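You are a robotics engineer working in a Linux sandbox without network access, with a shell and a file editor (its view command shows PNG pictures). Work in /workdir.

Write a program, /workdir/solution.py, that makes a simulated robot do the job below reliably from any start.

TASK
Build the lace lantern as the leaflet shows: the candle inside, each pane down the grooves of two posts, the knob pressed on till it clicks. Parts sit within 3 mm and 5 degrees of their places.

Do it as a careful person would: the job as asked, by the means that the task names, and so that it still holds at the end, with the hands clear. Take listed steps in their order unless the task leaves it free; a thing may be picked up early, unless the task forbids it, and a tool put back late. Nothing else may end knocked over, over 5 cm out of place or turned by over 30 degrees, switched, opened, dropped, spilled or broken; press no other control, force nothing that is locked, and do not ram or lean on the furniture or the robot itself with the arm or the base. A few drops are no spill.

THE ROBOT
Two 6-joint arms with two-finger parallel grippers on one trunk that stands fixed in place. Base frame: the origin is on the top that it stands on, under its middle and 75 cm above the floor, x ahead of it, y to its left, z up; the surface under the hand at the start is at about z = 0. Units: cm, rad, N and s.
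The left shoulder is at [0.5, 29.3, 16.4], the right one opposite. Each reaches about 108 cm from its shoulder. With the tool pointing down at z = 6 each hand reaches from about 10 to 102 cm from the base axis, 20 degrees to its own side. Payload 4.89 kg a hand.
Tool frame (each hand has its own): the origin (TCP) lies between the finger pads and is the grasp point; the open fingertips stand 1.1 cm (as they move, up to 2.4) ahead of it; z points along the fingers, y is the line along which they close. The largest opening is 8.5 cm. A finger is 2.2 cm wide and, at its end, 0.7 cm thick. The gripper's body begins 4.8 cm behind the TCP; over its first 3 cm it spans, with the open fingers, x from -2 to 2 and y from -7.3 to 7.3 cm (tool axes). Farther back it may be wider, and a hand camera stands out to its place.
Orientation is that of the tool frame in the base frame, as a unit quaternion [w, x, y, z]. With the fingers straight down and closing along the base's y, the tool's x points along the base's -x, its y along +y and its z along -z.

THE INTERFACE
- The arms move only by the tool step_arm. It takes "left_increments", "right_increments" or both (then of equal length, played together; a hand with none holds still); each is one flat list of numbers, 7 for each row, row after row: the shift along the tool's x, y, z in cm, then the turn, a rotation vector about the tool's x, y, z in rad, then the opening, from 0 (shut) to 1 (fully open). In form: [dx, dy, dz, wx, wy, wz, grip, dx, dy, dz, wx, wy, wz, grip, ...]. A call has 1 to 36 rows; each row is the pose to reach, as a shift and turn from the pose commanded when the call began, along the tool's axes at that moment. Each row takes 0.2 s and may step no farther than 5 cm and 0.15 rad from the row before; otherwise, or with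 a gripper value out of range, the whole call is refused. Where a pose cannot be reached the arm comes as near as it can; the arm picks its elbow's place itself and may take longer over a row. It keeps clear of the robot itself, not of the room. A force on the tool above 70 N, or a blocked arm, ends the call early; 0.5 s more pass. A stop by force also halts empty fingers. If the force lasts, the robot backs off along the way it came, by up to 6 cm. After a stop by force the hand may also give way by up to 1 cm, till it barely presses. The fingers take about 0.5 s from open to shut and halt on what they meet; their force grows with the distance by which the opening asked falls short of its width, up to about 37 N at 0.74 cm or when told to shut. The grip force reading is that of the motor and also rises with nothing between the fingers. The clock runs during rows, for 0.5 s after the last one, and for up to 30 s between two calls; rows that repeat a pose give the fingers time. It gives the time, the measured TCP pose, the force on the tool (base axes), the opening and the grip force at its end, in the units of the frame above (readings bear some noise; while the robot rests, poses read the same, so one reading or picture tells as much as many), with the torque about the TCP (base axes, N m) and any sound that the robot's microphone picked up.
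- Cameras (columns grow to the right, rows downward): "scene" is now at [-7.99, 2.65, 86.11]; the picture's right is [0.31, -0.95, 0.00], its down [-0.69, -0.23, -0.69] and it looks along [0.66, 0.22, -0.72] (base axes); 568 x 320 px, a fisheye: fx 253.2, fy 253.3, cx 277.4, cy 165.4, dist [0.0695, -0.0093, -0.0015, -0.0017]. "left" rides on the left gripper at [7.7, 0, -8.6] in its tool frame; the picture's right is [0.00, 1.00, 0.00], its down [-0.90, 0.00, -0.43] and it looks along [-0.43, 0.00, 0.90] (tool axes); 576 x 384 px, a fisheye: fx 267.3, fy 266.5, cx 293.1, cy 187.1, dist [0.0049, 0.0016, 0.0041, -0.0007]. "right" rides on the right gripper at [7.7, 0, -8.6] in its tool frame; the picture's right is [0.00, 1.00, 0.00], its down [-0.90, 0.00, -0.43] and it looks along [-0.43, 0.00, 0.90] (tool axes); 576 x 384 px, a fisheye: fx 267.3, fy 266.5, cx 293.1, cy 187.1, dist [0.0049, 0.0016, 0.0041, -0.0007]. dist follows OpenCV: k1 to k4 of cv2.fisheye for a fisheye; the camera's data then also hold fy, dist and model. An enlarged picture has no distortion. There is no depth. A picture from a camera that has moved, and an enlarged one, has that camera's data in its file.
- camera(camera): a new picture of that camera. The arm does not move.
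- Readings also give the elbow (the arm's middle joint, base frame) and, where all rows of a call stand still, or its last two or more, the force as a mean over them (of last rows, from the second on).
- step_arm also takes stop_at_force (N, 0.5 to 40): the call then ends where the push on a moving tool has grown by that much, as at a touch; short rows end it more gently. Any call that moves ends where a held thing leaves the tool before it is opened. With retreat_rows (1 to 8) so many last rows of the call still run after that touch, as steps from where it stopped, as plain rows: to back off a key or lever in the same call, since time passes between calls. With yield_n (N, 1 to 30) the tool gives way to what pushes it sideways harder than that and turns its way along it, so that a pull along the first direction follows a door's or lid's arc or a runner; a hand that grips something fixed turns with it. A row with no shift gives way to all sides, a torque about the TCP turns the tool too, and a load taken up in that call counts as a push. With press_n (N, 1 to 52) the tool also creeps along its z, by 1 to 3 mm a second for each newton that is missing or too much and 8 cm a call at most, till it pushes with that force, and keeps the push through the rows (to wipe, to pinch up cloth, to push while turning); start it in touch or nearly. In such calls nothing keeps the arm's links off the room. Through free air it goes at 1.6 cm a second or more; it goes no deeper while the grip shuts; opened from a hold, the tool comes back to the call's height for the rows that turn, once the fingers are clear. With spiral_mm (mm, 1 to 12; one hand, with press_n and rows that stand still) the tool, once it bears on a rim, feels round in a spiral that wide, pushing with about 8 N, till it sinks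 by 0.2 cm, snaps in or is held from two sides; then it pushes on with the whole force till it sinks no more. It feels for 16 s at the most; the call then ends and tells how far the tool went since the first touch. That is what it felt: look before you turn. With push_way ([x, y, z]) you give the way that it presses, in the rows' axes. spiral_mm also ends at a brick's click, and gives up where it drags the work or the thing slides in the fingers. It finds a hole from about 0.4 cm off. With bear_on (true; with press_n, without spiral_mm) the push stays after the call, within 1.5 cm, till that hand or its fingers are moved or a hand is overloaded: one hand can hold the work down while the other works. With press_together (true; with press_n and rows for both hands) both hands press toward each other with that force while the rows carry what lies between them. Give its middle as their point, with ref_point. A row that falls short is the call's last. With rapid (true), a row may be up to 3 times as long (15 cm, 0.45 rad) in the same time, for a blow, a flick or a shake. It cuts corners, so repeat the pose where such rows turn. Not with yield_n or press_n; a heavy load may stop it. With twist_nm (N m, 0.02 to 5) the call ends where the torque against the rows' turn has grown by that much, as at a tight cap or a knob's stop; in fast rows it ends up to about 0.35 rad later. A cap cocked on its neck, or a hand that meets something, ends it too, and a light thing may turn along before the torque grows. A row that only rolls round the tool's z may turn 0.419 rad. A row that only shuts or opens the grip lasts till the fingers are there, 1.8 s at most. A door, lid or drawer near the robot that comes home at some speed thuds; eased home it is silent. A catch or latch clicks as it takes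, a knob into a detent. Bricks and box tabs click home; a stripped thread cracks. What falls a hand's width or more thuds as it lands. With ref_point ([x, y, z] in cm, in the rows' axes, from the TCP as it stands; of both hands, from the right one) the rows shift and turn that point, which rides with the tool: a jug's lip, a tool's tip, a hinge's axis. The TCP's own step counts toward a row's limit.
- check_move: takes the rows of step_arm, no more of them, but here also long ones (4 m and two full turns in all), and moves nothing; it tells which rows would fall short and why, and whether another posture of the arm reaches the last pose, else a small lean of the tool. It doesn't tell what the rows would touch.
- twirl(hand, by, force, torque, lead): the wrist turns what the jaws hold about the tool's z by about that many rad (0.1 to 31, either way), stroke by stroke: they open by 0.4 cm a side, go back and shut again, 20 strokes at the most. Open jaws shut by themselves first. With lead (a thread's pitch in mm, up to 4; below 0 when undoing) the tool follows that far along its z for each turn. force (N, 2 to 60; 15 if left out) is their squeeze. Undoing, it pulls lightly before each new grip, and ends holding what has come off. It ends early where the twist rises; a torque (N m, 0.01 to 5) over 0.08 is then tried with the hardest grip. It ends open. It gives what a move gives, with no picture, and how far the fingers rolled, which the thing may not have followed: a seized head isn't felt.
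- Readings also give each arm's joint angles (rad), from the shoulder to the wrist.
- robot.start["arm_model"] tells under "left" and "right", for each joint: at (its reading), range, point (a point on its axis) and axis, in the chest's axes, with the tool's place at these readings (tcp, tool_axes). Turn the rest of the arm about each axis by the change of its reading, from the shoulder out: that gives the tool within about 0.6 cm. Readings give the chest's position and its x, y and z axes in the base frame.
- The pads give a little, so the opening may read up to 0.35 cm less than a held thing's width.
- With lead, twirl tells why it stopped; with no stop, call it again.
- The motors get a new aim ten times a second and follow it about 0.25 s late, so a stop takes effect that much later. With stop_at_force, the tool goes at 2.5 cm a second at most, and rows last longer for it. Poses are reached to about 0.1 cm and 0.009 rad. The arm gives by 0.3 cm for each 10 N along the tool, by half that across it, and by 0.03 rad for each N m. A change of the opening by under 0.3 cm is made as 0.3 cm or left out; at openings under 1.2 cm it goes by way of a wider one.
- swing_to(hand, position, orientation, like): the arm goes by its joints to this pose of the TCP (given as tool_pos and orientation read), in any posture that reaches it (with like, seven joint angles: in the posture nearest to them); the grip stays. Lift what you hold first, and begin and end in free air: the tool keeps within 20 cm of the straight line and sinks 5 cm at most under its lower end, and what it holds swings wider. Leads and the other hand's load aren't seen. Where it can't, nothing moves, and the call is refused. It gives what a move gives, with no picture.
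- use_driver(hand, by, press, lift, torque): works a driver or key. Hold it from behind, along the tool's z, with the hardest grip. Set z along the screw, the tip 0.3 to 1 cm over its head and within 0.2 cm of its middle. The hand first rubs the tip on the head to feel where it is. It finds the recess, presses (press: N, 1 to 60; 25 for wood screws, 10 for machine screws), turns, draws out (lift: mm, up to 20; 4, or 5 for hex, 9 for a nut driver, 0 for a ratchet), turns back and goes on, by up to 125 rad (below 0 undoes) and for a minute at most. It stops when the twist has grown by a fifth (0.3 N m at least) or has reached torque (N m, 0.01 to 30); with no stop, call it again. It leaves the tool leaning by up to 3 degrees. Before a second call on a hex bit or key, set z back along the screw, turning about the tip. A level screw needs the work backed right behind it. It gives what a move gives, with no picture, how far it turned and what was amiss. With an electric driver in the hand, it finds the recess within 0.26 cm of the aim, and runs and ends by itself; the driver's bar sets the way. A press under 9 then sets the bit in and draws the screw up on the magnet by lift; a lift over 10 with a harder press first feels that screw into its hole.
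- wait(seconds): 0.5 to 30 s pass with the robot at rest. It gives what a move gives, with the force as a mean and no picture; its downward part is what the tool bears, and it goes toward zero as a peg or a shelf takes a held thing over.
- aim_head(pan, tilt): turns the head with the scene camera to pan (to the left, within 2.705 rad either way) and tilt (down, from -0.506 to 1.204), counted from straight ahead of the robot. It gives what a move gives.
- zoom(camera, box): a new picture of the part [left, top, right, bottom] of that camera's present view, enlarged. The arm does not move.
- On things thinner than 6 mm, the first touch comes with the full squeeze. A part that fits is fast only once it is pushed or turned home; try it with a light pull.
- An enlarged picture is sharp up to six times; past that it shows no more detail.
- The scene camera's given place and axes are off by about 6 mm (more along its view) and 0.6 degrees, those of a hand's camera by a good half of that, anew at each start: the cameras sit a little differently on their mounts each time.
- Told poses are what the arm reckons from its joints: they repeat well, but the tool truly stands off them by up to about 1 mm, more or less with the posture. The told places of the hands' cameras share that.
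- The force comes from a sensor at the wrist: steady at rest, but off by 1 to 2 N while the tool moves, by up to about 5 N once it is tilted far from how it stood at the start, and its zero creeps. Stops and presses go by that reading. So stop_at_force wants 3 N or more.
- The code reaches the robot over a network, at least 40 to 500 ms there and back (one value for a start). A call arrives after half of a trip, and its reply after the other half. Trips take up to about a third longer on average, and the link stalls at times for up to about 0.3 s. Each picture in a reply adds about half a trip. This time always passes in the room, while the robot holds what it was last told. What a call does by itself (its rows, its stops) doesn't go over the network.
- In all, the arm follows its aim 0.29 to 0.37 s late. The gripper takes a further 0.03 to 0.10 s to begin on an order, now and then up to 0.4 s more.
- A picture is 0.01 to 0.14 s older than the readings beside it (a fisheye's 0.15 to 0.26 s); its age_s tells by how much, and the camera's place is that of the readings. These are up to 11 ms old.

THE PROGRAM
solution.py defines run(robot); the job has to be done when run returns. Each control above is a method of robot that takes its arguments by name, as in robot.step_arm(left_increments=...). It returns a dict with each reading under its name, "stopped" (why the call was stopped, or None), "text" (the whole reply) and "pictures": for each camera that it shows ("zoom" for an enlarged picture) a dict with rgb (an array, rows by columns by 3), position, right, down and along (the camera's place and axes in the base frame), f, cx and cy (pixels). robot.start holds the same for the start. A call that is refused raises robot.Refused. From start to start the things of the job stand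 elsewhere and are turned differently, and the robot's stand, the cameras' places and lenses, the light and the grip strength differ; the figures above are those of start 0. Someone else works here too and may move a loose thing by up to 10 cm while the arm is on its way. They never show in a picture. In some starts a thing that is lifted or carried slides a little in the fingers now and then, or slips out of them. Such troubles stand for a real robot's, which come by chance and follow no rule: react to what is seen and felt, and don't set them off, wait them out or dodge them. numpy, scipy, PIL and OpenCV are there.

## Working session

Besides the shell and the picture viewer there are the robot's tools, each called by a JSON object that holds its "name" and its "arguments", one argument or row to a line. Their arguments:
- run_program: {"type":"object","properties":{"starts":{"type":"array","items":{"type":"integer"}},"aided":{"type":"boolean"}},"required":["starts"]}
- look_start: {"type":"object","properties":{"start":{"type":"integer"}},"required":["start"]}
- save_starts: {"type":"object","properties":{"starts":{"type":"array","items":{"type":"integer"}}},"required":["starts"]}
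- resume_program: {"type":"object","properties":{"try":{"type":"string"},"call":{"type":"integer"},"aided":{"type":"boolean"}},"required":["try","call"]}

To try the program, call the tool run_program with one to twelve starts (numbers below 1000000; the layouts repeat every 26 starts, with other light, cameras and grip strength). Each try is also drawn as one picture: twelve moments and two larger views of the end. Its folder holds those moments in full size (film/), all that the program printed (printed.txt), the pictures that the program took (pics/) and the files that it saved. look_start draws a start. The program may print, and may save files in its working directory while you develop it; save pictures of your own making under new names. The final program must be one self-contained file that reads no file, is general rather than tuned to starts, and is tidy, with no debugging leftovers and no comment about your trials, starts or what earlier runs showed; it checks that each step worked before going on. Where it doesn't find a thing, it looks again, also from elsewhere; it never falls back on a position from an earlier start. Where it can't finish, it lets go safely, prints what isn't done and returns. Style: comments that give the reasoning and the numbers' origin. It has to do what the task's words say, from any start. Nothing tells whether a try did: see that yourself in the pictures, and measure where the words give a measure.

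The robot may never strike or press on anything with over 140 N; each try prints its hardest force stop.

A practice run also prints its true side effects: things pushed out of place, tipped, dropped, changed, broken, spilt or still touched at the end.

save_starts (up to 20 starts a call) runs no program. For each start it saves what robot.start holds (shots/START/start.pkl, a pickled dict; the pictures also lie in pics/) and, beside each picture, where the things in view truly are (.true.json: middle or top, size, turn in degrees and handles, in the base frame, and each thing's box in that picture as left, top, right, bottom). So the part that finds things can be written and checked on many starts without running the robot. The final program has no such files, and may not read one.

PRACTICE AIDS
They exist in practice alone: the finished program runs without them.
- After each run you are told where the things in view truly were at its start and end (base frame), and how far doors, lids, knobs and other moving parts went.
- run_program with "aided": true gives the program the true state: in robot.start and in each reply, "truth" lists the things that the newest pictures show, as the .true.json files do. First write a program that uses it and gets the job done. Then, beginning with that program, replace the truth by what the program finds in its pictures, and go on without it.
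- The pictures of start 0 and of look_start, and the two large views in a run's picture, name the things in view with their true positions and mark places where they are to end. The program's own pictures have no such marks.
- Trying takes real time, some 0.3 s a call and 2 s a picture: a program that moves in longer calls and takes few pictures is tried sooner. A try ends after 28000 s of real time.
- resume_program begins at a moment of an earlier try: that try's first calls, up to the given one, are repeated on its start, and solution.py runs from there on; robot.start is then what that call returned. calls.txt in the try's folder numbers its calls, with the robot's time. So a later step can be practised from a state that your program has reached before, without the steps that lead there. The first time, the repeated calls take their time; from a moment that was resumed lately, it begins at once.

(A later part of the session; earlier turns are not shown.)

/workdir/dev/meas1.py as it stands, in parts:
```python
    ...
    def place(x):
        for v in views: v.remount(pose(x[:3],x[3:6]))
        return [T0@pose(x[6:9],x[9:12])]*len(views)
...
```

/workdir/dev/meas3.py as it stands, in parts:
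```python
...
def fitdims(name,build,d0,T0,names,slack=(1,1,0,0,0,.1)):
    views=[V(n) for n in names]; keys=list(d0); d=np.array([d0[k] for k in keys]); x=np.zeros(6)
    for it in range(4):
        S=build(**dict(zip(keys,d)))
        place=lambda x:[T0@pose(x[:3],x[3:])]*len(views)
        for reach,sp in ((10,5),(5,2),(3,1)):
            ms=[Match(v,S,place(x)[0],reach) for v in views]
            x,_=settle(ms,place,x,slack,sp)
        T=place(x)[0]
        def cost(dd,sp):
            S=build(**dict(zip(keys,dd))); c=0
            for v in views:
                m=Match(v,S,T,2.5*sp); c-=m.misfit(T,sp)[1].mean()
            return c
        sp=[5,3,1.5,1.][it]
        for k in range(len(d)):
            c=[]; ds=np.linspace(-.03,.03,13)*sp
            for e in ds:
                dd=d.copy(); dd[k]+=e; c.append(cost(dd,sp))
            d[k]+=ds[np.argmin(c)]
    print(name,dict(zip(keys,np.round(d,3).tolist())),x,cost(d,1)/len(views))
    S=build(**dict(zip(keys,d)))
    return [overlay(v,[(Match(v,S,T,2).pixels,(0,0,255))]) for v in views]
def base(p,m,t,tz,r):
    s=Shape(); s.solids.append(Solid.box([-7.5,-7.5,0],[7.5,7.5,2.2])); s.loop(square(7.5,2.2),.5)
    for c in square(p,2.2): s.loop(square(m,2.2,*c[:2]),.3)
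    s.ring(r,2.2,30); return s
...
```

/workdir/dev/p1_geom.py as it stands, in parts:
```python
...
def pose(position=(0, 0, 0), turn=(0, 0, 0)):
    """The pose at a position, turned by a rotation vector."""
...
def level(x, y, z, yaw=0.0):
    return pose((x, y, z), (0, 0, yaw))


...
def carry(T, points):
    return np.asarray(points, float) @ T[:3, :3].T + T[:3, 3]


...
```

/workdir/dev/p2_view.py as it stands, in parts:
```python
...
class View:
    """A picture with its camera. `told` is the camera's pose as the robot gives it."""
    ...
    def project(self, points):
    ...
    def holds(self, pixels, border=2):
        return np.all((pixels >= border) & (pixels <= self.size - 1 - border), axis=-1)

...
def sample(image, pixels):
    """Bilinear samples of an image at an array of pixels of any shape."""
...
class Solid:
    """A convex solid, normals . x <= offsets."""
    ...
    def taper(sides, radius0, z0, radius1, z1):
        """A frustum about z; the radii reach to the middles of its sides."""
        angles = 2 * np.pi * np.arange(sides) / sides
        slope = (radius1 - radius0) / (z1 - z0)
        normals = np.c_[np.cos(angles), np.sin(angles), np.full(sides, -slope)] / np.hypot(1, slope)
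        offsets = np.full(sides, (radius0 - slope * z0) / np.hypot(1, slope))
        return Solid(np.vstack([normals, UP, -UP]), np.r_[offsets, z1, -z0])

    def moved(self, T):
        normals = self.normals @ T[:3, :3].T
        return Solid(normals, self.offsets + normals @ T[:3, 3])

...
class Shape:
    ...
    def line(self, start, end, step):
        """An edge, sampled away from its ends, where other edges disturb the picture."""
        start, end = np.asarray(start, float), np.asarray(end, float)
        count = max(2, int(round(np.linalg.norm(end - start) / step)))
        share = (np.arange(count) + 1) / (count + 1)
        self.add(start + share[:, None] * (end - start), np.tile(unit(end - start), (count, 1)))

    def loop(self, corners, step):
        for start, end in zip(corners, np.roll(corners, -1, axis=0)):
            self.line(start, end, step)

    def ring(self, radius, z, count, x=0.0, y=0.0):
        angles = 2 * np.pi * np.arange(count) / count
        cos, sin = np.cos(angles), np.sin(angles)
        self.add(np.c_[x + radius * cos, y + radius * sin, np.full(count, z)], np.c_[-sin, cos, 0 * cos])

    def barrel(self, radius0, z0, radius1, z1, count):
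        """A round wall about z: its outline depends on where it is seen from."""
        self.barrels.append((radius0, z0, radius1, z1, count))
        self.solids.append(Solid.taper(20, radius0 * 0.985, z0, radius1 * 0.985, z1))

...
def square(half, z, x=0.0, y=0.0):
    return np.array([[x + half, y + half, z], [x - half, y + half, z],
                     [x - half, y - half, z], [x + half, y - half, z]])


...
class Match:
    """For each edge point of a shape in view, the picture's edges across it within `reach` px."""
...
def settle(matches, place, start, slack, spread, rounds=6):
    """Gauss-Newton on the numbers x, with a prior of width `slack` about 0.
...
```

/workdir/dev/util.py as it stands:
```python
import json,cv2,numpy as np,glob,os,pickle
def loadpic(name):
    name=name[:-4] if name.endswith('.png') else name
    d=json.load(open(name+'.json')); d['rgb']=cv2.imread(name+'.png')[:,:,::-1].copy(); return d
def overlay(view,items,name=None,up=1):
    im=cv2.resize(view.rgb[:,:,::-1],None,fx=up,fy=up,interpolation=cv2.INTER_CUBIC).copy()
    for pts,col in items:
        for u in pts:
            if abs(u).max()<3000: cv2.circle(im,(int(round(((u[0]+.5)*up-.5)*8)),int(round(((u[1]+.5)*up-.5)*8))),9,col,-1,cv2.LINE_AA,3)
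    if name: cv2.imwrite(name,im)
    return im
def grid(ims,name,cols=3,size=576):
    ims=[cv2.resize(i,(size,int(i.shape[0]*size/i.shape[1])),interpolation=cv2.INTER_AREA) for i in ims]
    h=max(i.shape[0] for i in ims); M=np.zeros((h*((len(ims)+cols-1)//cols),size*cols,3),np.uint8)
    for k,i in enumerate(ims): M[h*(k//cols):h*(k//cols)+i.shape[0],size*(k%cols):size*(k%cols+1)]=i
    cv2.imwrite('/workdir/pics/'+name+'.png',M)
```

View /workdir/pics/a.png

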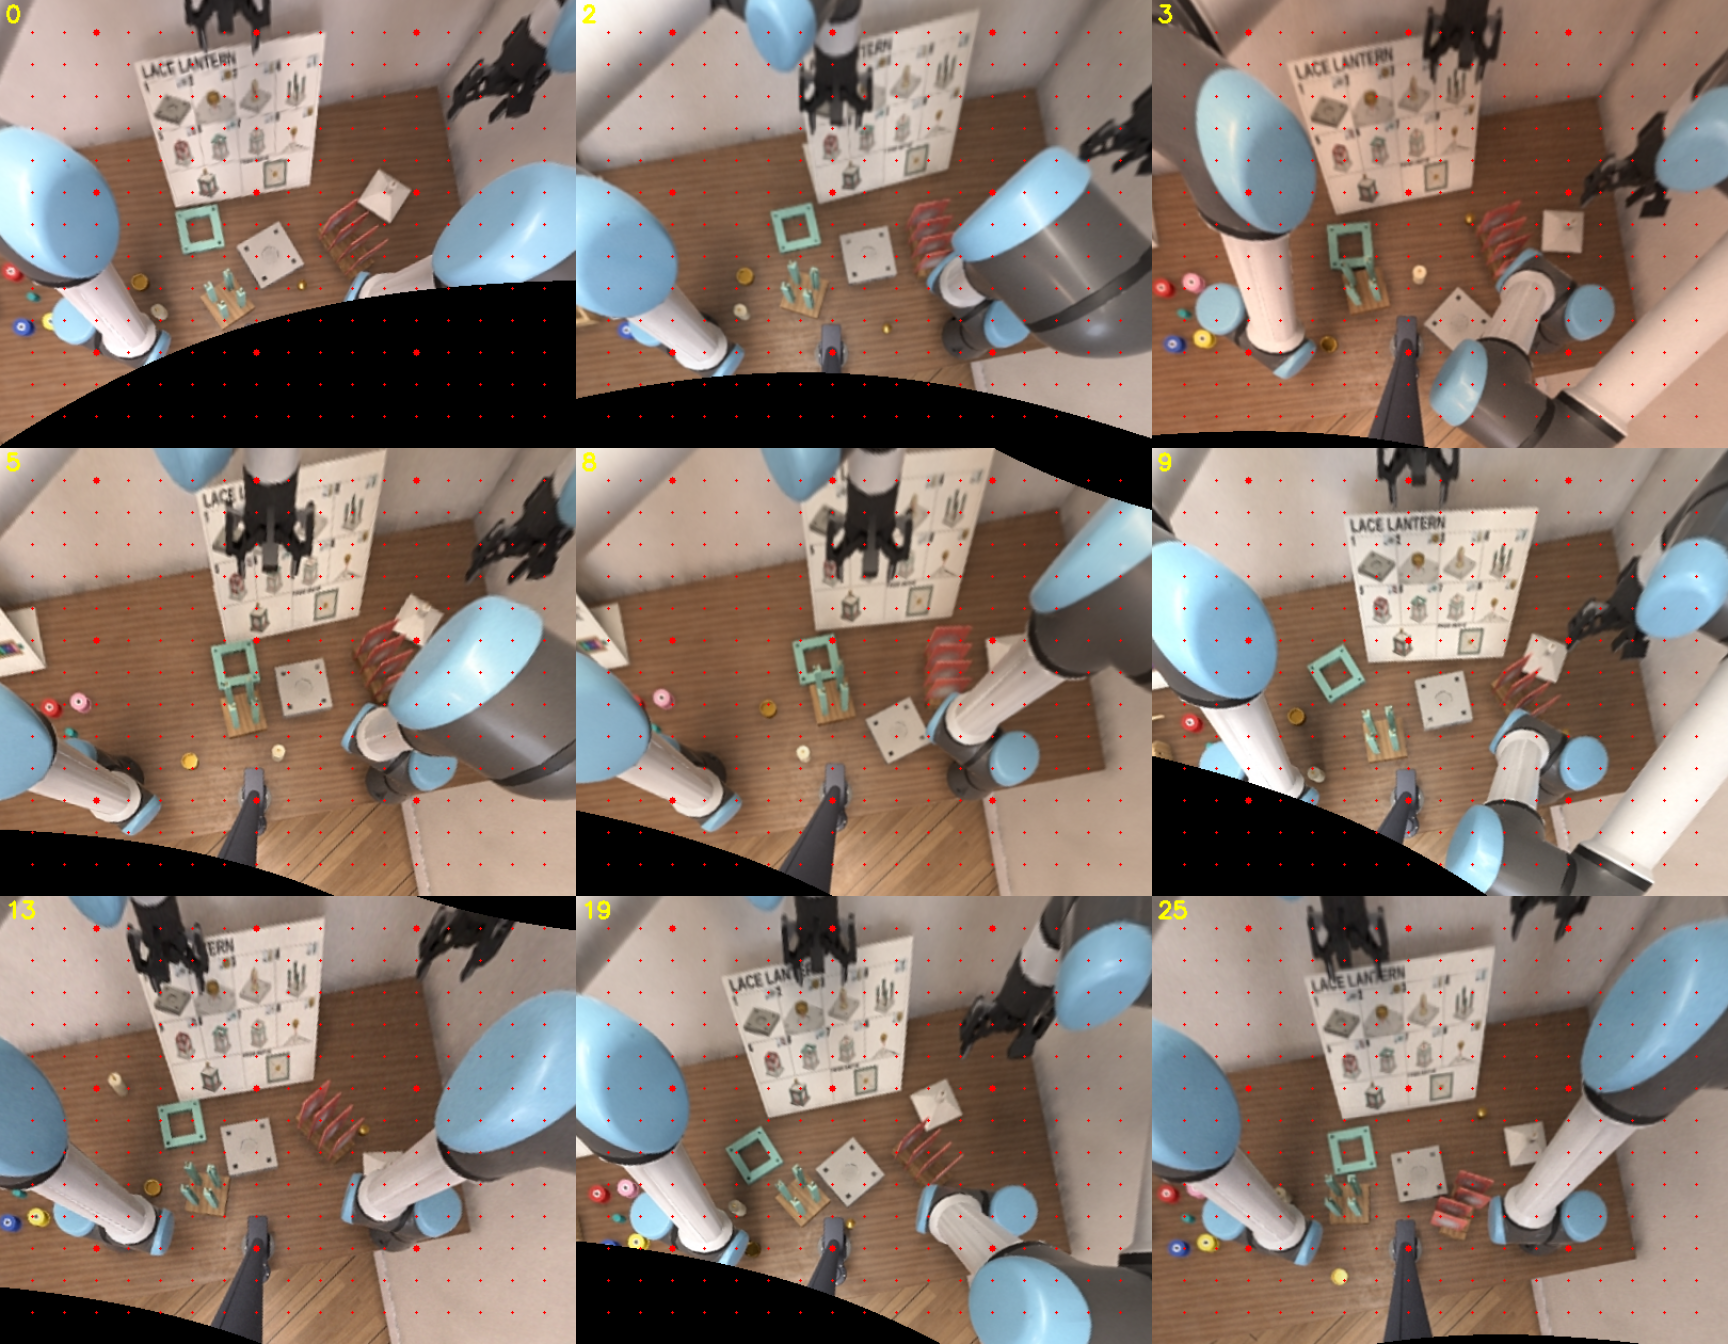

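```bash
cd /workdir/dev; cat > col1.py <<'EOF'
exec(open('/workdir/dev/p1_geom.py').read()+open('/workdir/dev/p2_view.py').read())
from util import *
import matplotlib; matplotlib.use('Agg'); import matplotlib.pyplot as plt
EOF
python3 col1.py; cat > col1.py <<'EOF'
exec(open('/workdir/dev/p1_geom.py').read()+open('/workdir/dev/p2_view.py').read())
from util import *
np.set_printoptions(precision=2,suppress=True,linewidth=170)
def feat(c):
    c=np.log(np.asarray(c,float)+4); return np.stack([c[...,0]-c[...,1],c[...,2]-c[...,1],c[...,1]],-1)
PTS={'lantern base':[[4,0,2.2],[-4,0,2.2],[0,4,2.2],[0,-4,2.2]],'top frame':[[5.2,0,1.2],[0,5.2,1.2],[-5.2,0,1.2],[0,-5.2,1.2]],'lantern roof':[[3.5,0,3],[0,3.5,3],[-3.5,0,3],[0,-3.5,3]],
 'candle cup':[[0,0,1]],'roof knob':[[0,0,2]],'flameless candle':[[0,0,2.5]],'lace pane':[[3.5,0,11],[-3.5,0,11]]}
res={}
for s in range(30):
  for cam in ('scene','left','right'):
    v=View(loadpic(f'/workdir/shots/{s}/pics/000_{cam}'))
    X,Y=np.meshgrid(np.arange(0,60,1.),np.arange(-50,45,1.)); u=v.project(np.stack([X,Y,0*X],-1).reshape(-1,3)); u=u[v.holds(u)]
    f=feat(sample(v.smooth,u)); f=f[(f[:,0]>.15)&(f[:,1]<-.12)&(f[:,2]>3.6)]
    if len(f)<50: continue
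    ref=np.median(f,0); res.setdefault('table '+cam,[]).append(ref); res.setdefault('table spread',[]).extend(f[::20]-ref)
    for t in json.load(open(f'/workdir/shots/{s}/pics/000_{cam}.true.json'))['things']:
        if t['name'] in PTS:
            u=v.project(carry(level(*t['centre'][:2],0,np.radians(t['yaw'])),PTS[t['name']])); u=u[v.holds(u)]
            if len(u): res.setdefault(t['name'],[]).extend(feat(sample(v.smooth,u))-ref)
for k,a in res.items():
    a=np.array(a); print(k,len(a)); print(np.percentile(a,[2,10,25,50,75,90,98],axis=0).T)
ML,TL,MR,TR=pickle.load(open('cal0.pkl','rb'))
for n in ['base_16_-150','base_16_30','base_32_30','base_t1','base_wide','base_native','rbase_16_30','rbase_32_30']:
    v=View(loadpic('/workdir/runs/007_start0/'+n),ML); print(n,feat(sample(v.smooth,v.project(carry(TL,[[4,0,2.2],[-4,0,2.2],[0,-10,0],[10,0,0]])))).ravel())
EOF
python3 col1.py
```

```text
table scene 30
[[ 0.24  0.26  0.28  0.3   0.31  0.32  0.36]
 [-0.32 -0.31 -0.29 -0.27 -0.26 -0.25 -0.24]
 [ 4.29  4.42  4.48  4.52  4.54  4.61  4.74]]
table spread 10372
[[-0.12 -0.06 -0.02 -0.    0.02  0.04  0.27]
 [-0.11 -0.04 -0.02  0.    0.03  0.07  0.14]
 [-0.46 -0.25 -0.13 -0.    0.11  0.22  0.4 ]]
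lantern base 197
[[-0.3  -0.23 -0.22 -0.22 -0.21 -0.2  -0.19]
 [ 0.16  0.18  0.19  0.19  0.2   0.21  0.27]
 [-2.12  0.57  0.65  0.69  0.71  0.74  0.76]]
candle cup 34
[[-0.27 -0.24 -0.01  0.03  0.04  0.07  0.08]
 [-0.76 -0.72 -0.7  -0.67 -0.56 -0.21  0.16]
 [-0.36 -0.04  0.05  0.16  0.38  0.96  1.06]]
flameless candle 37
[[-0.28 -0.26 -0.22 -0.19 -0.17 -0.15 -0.13]
 [-0.01  0.02  0.06  0.08  0.11  0.13  0.2 ]
 [ 0.26  0.33  0.58  0.7   0.87  0.92  0.96]]
lace pane 513
[[-0.29  0.04  0.16  0.3   0.4   0.47  0.53]
 [ 0.    0.05  0.09  0.12  0.15  0.18  0.3 ]
 [-2.89 -0.36 -0.24 -0.07  0.06  0.24  0.42]]
top frame 245
[[-0.53 -0.51 -0.5  -0.48 -0.45 -0.39 -0.27]
 [ 0.12  0.15  0.16  0.17  0.19  0.21  0.26]
 [-1.64  0.49  0.61  0.7   0.77  0.84  0.88]]
lantern roof 330
[[-0.41 -0.26 -0.22 -0.2  -0.19 -0.17 -0.12]
 [ 0.09  0.15  0.17  0.18  0.2   0.22  0.31]
 [-2.87  0.41  0.56  0.66  0.74  0.8   0.87]]
roof knob 52
[[-0.44 -0.22 -0.14 -0.03  0.03  0.06  0.42]
 [-0.68 -0.58 -0.54 -0.32 -0.05  0.22  0.34]
 [-0.41 -0.16  0.07  0.3   0.57  0.67  0.76]]
table left 30
[[ 0.23  0.28  0.29  0.3   0.32  0.32  0.33]
 [-0.32 -0.3  -0.3  -0.28 -0.28 -0.26 -0.23]
 [ 4.4   4.46  4.54  4.62  4.7   4.83  4.94]]
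table right 30
[[ 0.24  0.24  0.26  0.28  0.29  0.33  0.34]
 [-0.32 -0.29 -0.27 -0.26 -0.24 -0.22 -0.22]
 [ 4.5   4.55  4.64  4.72  4.81  4.88  4.95]]
base_16_-150 [ 0.09 -0.07  5.25  0.09 -0.08  5.21  0.29 -0.25  4.7   0.31 -0.27  4.51]
base_16_30 [ 0.09 -0.07  5.23  0.1  -0.08  5.19  0.23 -0.2   4.83  0.3  -0.25  4.49]
base_32_30 [ 0.08 -0.07  5.35  0.09 -0.08  5.31  0.24 -0.2   4.82  0.31 -0.26  4.59]
base_t1 [ 0.07 -0.06  5.43  0.08 -0.08  5.38  0.33 -0.32  4.68  0.06 -0.07  5.44]
base_wide [ 0.09 -0.07  5.04  0.09 -0.08  5.02  0.29 -0.25  4.46  0.32 -0.27  4.32]
base_native [ 0.09 -0.08  5.17  0.09 -0.08  5.14  0.29 -0.25  4.58  0.32 -0.27  4.45]
rbase_16_30 [ 0.06 -0.11  5.3   0.04 -0.11  5.44  0.19 -0.24  4.95  0.28 -0.28  4.5 ]
rbase_32_30 [ 0.04 -0.11  5.39  0.03 -0.1   5.43  0.19 -0.23  4.9   0.27 -0.29  4.6 ]Traceback (most recent call last):
  File "/workdir/dev/col1.py", line 3, in <module>
    import matplotlib; matplotlib.use('Agg'); import matplotlib.pyplot as plt
    ^^^^^^^^^^^^^^^^^
ModuleNotFoundError: No module named 'matplotlib'
```

```bash
cd /workdir/dev; cat > p3_parts.py <<'EOF'


# --------------------------------------------------------------------------
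# The kit. Sizes are in cm, measured in enlarged pictures of the parts. Each
# part's frame has its origin in the middle of its underside, with z up.
# --------------------------------------------------------------------------

PITCH = 5.2             # sockets, panes and frame holes lie this far from the lantern's axis
BASE_TOP = 2.2
POST_TOP = 14.2         # over the table, with the post in its socket


def circle(radius, z, count=12):
    angles = 2 * np.pi * (np.arange(count) + 0.5) / count
    return np.c_[radius * np.cos(angles), radius * np.sin(angles), np.full(count, z)]


def base_shape():
    shape = Shape()
    shape.loop(square(7.5, BASE_TOP), 0.5)
    for x, y, _ in square(PITCH, 0):
        shape.loop(square(0.615, BASE_TOP - 0.11, x, y), 0.4)       # throat, under the chamfer
    shape.solids.append(Solid.box([-7.5, -7.5, 0], [7.5, 7.5, BASE_TOP - 0.12]))
    return shape


def cup_shape():
    shape = Shape()
    shape.ring(2.4, 1.7, 48)
    shape.ring(2.1, 1.7, 16)
    shape.ring(2.4, 0.0, 24)
    shape.barrel(2.4, 0.0, 2.4, 1.7, 3)
    return shape


def candle_shape():
    shape = Shape()
    shape.ring(1.9, 4.4, 40)
    shape.ring(1.9, 0.0, 24)
    shape.barrel(1.9, 0.0, 1.9, 4.4, 8)
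    shape.barrel(0.45, 5.1, 0.08, 6.4, 3)                           # the flame
    return shape


def post_shape():
    """The grooves face +x and +y: 0.4 wide, 0.5 deep, flaring to 0.77 at the top."""
    shape = Shape()
    half, mouth, floor, foot, top = 0.9, 0.385, 0.4, 1.5, 13.5
    outline = [(-half, -half), (half, -half), (half, -mouth), (floor, -mouth), (floor, mouth), (half, mouth),
               (half, half), (mouth, half), (mouth, floor), (-mouth, floor), (-mouth, half), (-half, half)]
    shape.loop(np.array([(x, y, top) for x, y in outline]), 0.2)
    shape.loop(square(half, foot), 0.4)
    for corner in square(half, foot):
        shape.line(corner, corner + (top - foot) * UP, 1.0)
    for side in (-0.2, 0.2):
        shape.line((half, side, foot), (half, side, top - 0.7), 1.5)
        shape.line((side, half, foot), (side, half, top - 0.7), 1.5)
    shape.solids += [Solid.box([-half, -half, foot], [half, half, top]), Solid.taper(8, 0.37, top, 0.25, 14.6)]
    return shape


def pane_shape():
    shape = Shape()
    half, thick, top, bevel = 4.75, 0.15, 11.95, 0.35
    for y in (-thick, thick):
        shape.line((bevel - half, y, top), (half - bevel, y, top), 0.45)
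        for x in (-half, half):
            shape.line((x, y, bevel), (x, y, top - bevel), 1.0)
    for side in (-1, 1):
        for x, z in ((half - bevel, top), (half, top - bevel), (half, bevel)):
            shape.line((side * x, -thick, z), (side * x, thick, z), 0.1)
    shape.solids += [Solid.box([-half, -thick, bevel], [half, thick, top - bevel]),
                     Solid.box([bevel - half, -thick, 0], [half - bevel, thick, top])]
    return shape


def frame_shape():
    shape = Shape()
    shape.loop(square(6.5, 1.2), 0.6)
    shape.loop(square(3.9, 1.2), 0.6)
    shape.loop(square(6.5, 0.0), 1.5)
    for quarter in range(4):
        turned = level(0, 0, 0, quarter * QUARTER)
        shape.ring(0.62, 1.2, 6, *carry(turned, (PITCH, PITCH, 0))[:2])
        shape.solids.append(Solid.box([3.9, -6.5, 0], [6.5, 6.5, 1.2]).moved(turned))
    return shape


def roof_shape():
    """A plug 0.9 tall under the eaves fits the frame's window; the collar carries the knob's pin."""
    shape = Shape()
    shape.loop(square(6.0, 1.3), 0.5)
    shape.loop(square(6.0, 0.9), 1.5)
    for eave, ridge in zip(square(6.0, 1.3), square(1.6, 4.1)):
        shape.line(eave, ridge, 1.2)
    shape.ring(1.3, 6.0, 20)
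    shape.barrel(1.3, 4.1, 1.3, 6.0, 3)
    shape.barrel(0.3, 6.0, 0.3, 6.8, 2)
    shape.solids += [Solid.taper(4, 6.0, 0.9, 6.0, 1.3), Solid.taper(4, 6.0, 1.3, 1.6, 4.1)]
    return shape


def knob_shape():
    shape = Shape()
    shape.ring(1.38, 2.6, 36)
    shape.ring(1.38, 1.4, 36)
    shape.ring(0.8, 0.0, 12)
    shape.barrel(1.38, 1.4, 1.38, 2.6, 4)
    shape.barrel(1.38, 2.6, 0.53, 3.13, 2)
    shape.barrel(0.8, 0.0, 0.8, 1.4, 3)
    return shape


LEAFLET_FACE = pose((0, -9.65, 0), (np.radians(63), 0, 0))          # an A3 sheet leaning back on a stand


def leaflet_shape():
    shape = Shape()
    shape.loop(carry(LEAFLET_FACE, [(-21, 0, 0), (21, 0, 0), (21, 29.7, 0), (-21, 29.7, 0)]), 1.2)
    shape.solids.append(Solid.box([-21, 0, -0.3], [21, 29.7, 0]).moved(LEAFLET_FACE))
    return shape


def block(low, high, T=np.eye(4)):
    """A box for clearance checks: its middle's pose and its half sizes."""
    low, high = np.asarray(low, float), np.asarray(high, float)
    return T @ pose((low + high) / 2), (high - low) / 2


def column(half, z0, z1):
    return block((-half, -half, z0), (half, half, z1))


class Kind:
    """What is known of one kind of part.

    colour: its colour class; period: the yaw after which it looks the same (0 if round);
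    core: points that show its colour at any yaw; halo: points that lie just off it;
    skin: points spread over its faces; blocks: boxes around it; rest: its origin's height in store."""

    def __init__(self, name, count, shape, colour, period, core, halo, skin, blocks, rest=0.0):
        self.name, self.count, self.shape, self.colour, self.period = name, count, shape, colour, period
        self.core, self.halo, self.skin = (np.array(p, float).reshape(-1, 3) for p in (core, halo, skin))
        self.blocks, self.rest = blocks, rest
        self.corners = np.vstack([carry(T, half * np.array(list(itertools.product((-1, 1), repeat=3))))
                                  for T, half in blocks])
        self.height = self.corners[:, 2].max()


BASE = Kind("base", 1, base_shape(), "pale", QUARTER, circle(5.5, 2.2), circle(12.5, 0),
            np.vstack([circle(5.0, 2.2), square(6.7, 2.2)]), [column(7.5, 0, 2.2)])
CUP = Kind("cup", 1, cup_shape(), "gold", 0, circle(1.7, 1.7), circle(3.9, 1.0),
           circle(2.2, 1.7), [column(2.4, 0, 1.7)])
CANDLE = Kind("candle", 1, candle_shape(), "pale", 0, circle(1.2, 4.4), circle(3.6, 3.0),
              circle(1.4, 4.4), [column(1.9, 0, 4.4), column(0.5, 4.4, 6.4)])
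POST = Kind("post", 4, post_shape(), "mint", QUARTER, [(0, 0, z) for z in (3, 5, 7, 9, 11)], [],
            np.vstack([square(0.65, z) for z in (3, 8, 13.5)]),
            [column(0.9, 1.5, 13.5), column(0.6, 0, 14.65)], rest=0.7)
PANE = Kind("pane", 4, pane_shape(), "red", np.pi, [(0, 0, 11.7), (0, 0, 11.2)], [],
            [(x, 0, z) for x in (-4.2, -2, 0, 2, 4.2) for z in (11, 11.7)],
            [block((-4.75, -0.15, 0), (4.75, 0.15, 11.95))], rest=0.6)
FRAME = Kind("frame", 1, frame_shape(), "mint", QUARTER, circle(5.9, 1.2, 16), circle(2.5, 1.2, 8),
             np.vstack([circle(5.2, 1.2, 4) @ level(0, 0, 0, np.pi / 4)[:3, :3], square(4.3, 1.2)]),
             [block((3.9, -6.5, 0), (6.5, 6.5, 1.2), level(0, 0, 0, k * QUARTER)) for k in range(4)])
ROOF = Kind("roof", 1, roof_shape(), "pale", QUARTER, circle(4.8, 2.0), circle(10.0, 1.0),
            np.vstack([circle(3.5, 3.0), square(5.3, 1.7)]),
            [column(6.0, 0, 2.0), column(4.0, 0, 3.2), column(2.0, 0, 4.1), column(1.3, 0, 6.0),
             column(0.3, 0, 7.0)])
KNOB = Kind("knob", 1, knob_shape(), "gold", 0, circle(0.9, 2.2, 8), circle(2.9, 1.8),
            circle(1.15, 2.3), [column(0.8, 0, 1.4), column(1.4, 1.4, 3.13)])
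LEAFLET = Kind("leaflet", 1, leaflet_shape(), "pale", 2 * np.pi,
               [(x, y, 13) for x in (-6, 0, 6) for y in (-6, -3, 0)], [],
               carry(LEAFLET_FACE, [(x, y, 0) for x in (-20.3, 20.3) for y in (1, 7, 14, 21, 29)]),
               [block((-21, 0, -4), (21, 29.7, 0), LEAFLET_FACE), block((-21, 2, 0), (21, 10, 22))])
EOF
cat > meas6.py <<'EOF'
exec(''.join(open(f'/workdir/dev/{n}.py').read() for n in ('p1_geom','p2_view','p3_parts')))
from util import *
np.set_printoptions(precision=3,suppress=True,linewidth=150)
ML,TL,MR,TR=pickle.load(open('cal0.pkl','rb'))
v=View(loadpic('/workdir/runs/004_start0/leaf'))
T0=level(58.4,5.2,0,np.radians(-80))
S=LEAFLET.shape; ims=[overlay(v,[(Match(v,S,T0,2).pixels,(0,0,255))])]
x=np.zeros(6); place=lambda x:[T0@pose(x[:3],x[3:])]
for reach,sp in ((30,15),(12,5),(5,1.5),(3,0.7)):
    m=[Match(v,S,place(x)[0],reach)]; x,d=settle(m,place,x,[2,2,1,.1,.02,.05],sp)
print(x,d)
ims.append(overlay(v,[(Match(v,S,place(x)[0],2).pixels,(0,0,255))]))
v=View(loadpic('/workdir/runs/007_start0/grip0.6'),MR)
ims.append(overlay(v,[(v.project(carry(T0,S.points)),(0,0,255)),(v.project(carry(T0,LEAFLET.corners)),(255,0,0))]))
# mast
for n in ('005_start0/posts_side','007_start0/base_wide','005_start0/posts_top_full'):
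    v=View(loadpic('/workdir/runs/'+n),ML)
    ims.append(overlay(v,[(v.project(circle(4.5,0,30)),(0,0,255)),(v.project(circle(4.5,4,30)),(0,255,0)),(v.project(np.array([[x,y,11] for x in np.arange(-6,7.1,1) for y in (-2.5,2.5)])),(255,255,0)),(v.project(np.array([[0,0,z] for z in range(0,30,2)])),(255,0,0))]))
grid(ims,'a')
EOF
python3 meas6.py
```

```text
[-0.457 -0.641  0.698 -0.087  0.008 -0.006] [0.035 0.032 0.047 0.003 0.003 0.003]
```

View /workdir/pics/a.png

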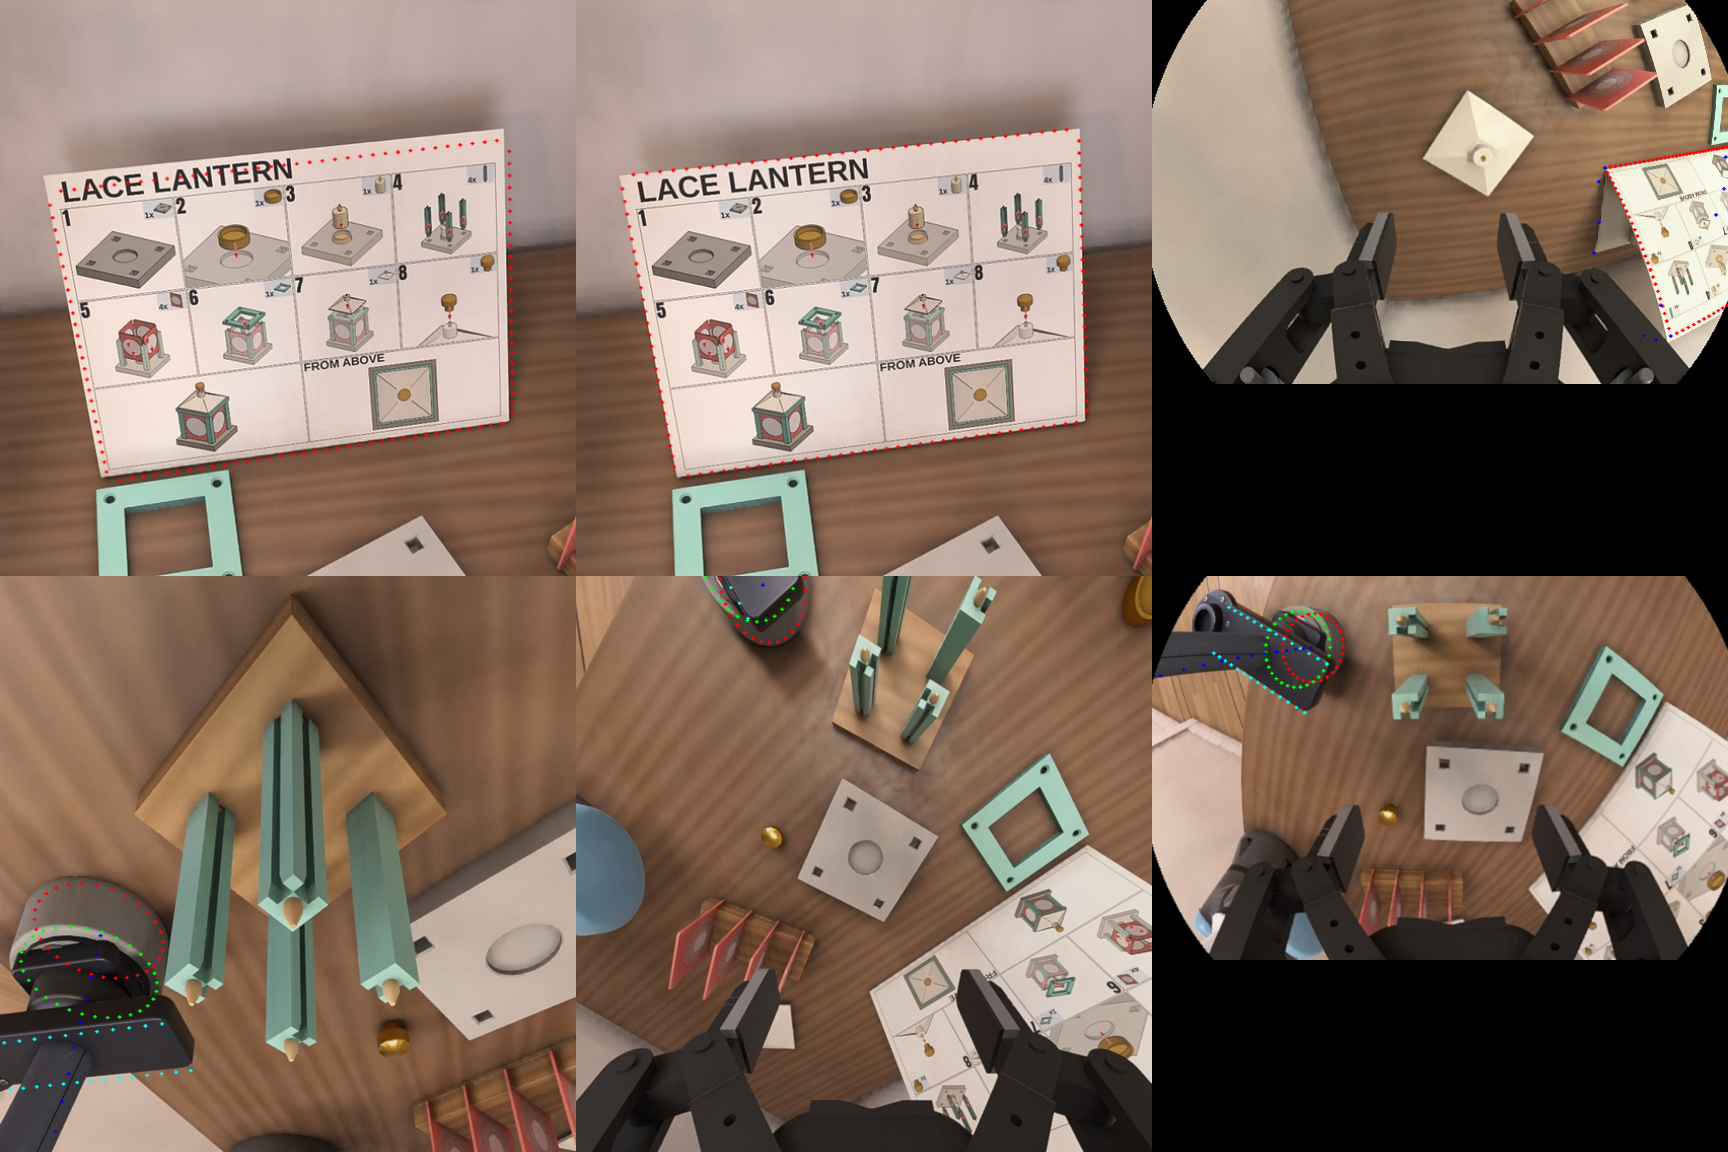

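```bash
cd /workdir/dev; python3 - <<'EOF'
s=open('meas3.py').read(); s=s[:s.index('def base(')]
s=s.replace("np.linspace(-.03,.03,13)*sp","np.linspace(-.15,.15,13)*sp")
s+='''
def leaf(y0,z0,y1,z1,w):
    s=Shape(); s.loop(np.array([[-w,y0,z0],[w,y0,z0],[w,y1,z1],[-w,y1,z1]]),1); return s
import meas2
for it in range(1):
    ims=fitdims('leaf',leaf,dict(y0=-9.65,z0=.3,y1=6.,z1=26.4,w=21),level(58.4,5.2,0,np.radians(-80)),['../005_start0/leaf_full','base_native','base_wide','../005_start0/frame_full','../004_start0/pics/022_left'],(.05,.05,0,0,0,.01))
grid(ims,'a')
'''
exec(s)
EOF
```

```text
leaf {'y0': -9.65, 'z0': 0.5, 'y1': 5.262, 'z1': 26.6, 'w': 21.025} [-0.002 -0.174  0.     0.     0.     0.001] -0.7327138234788074
```

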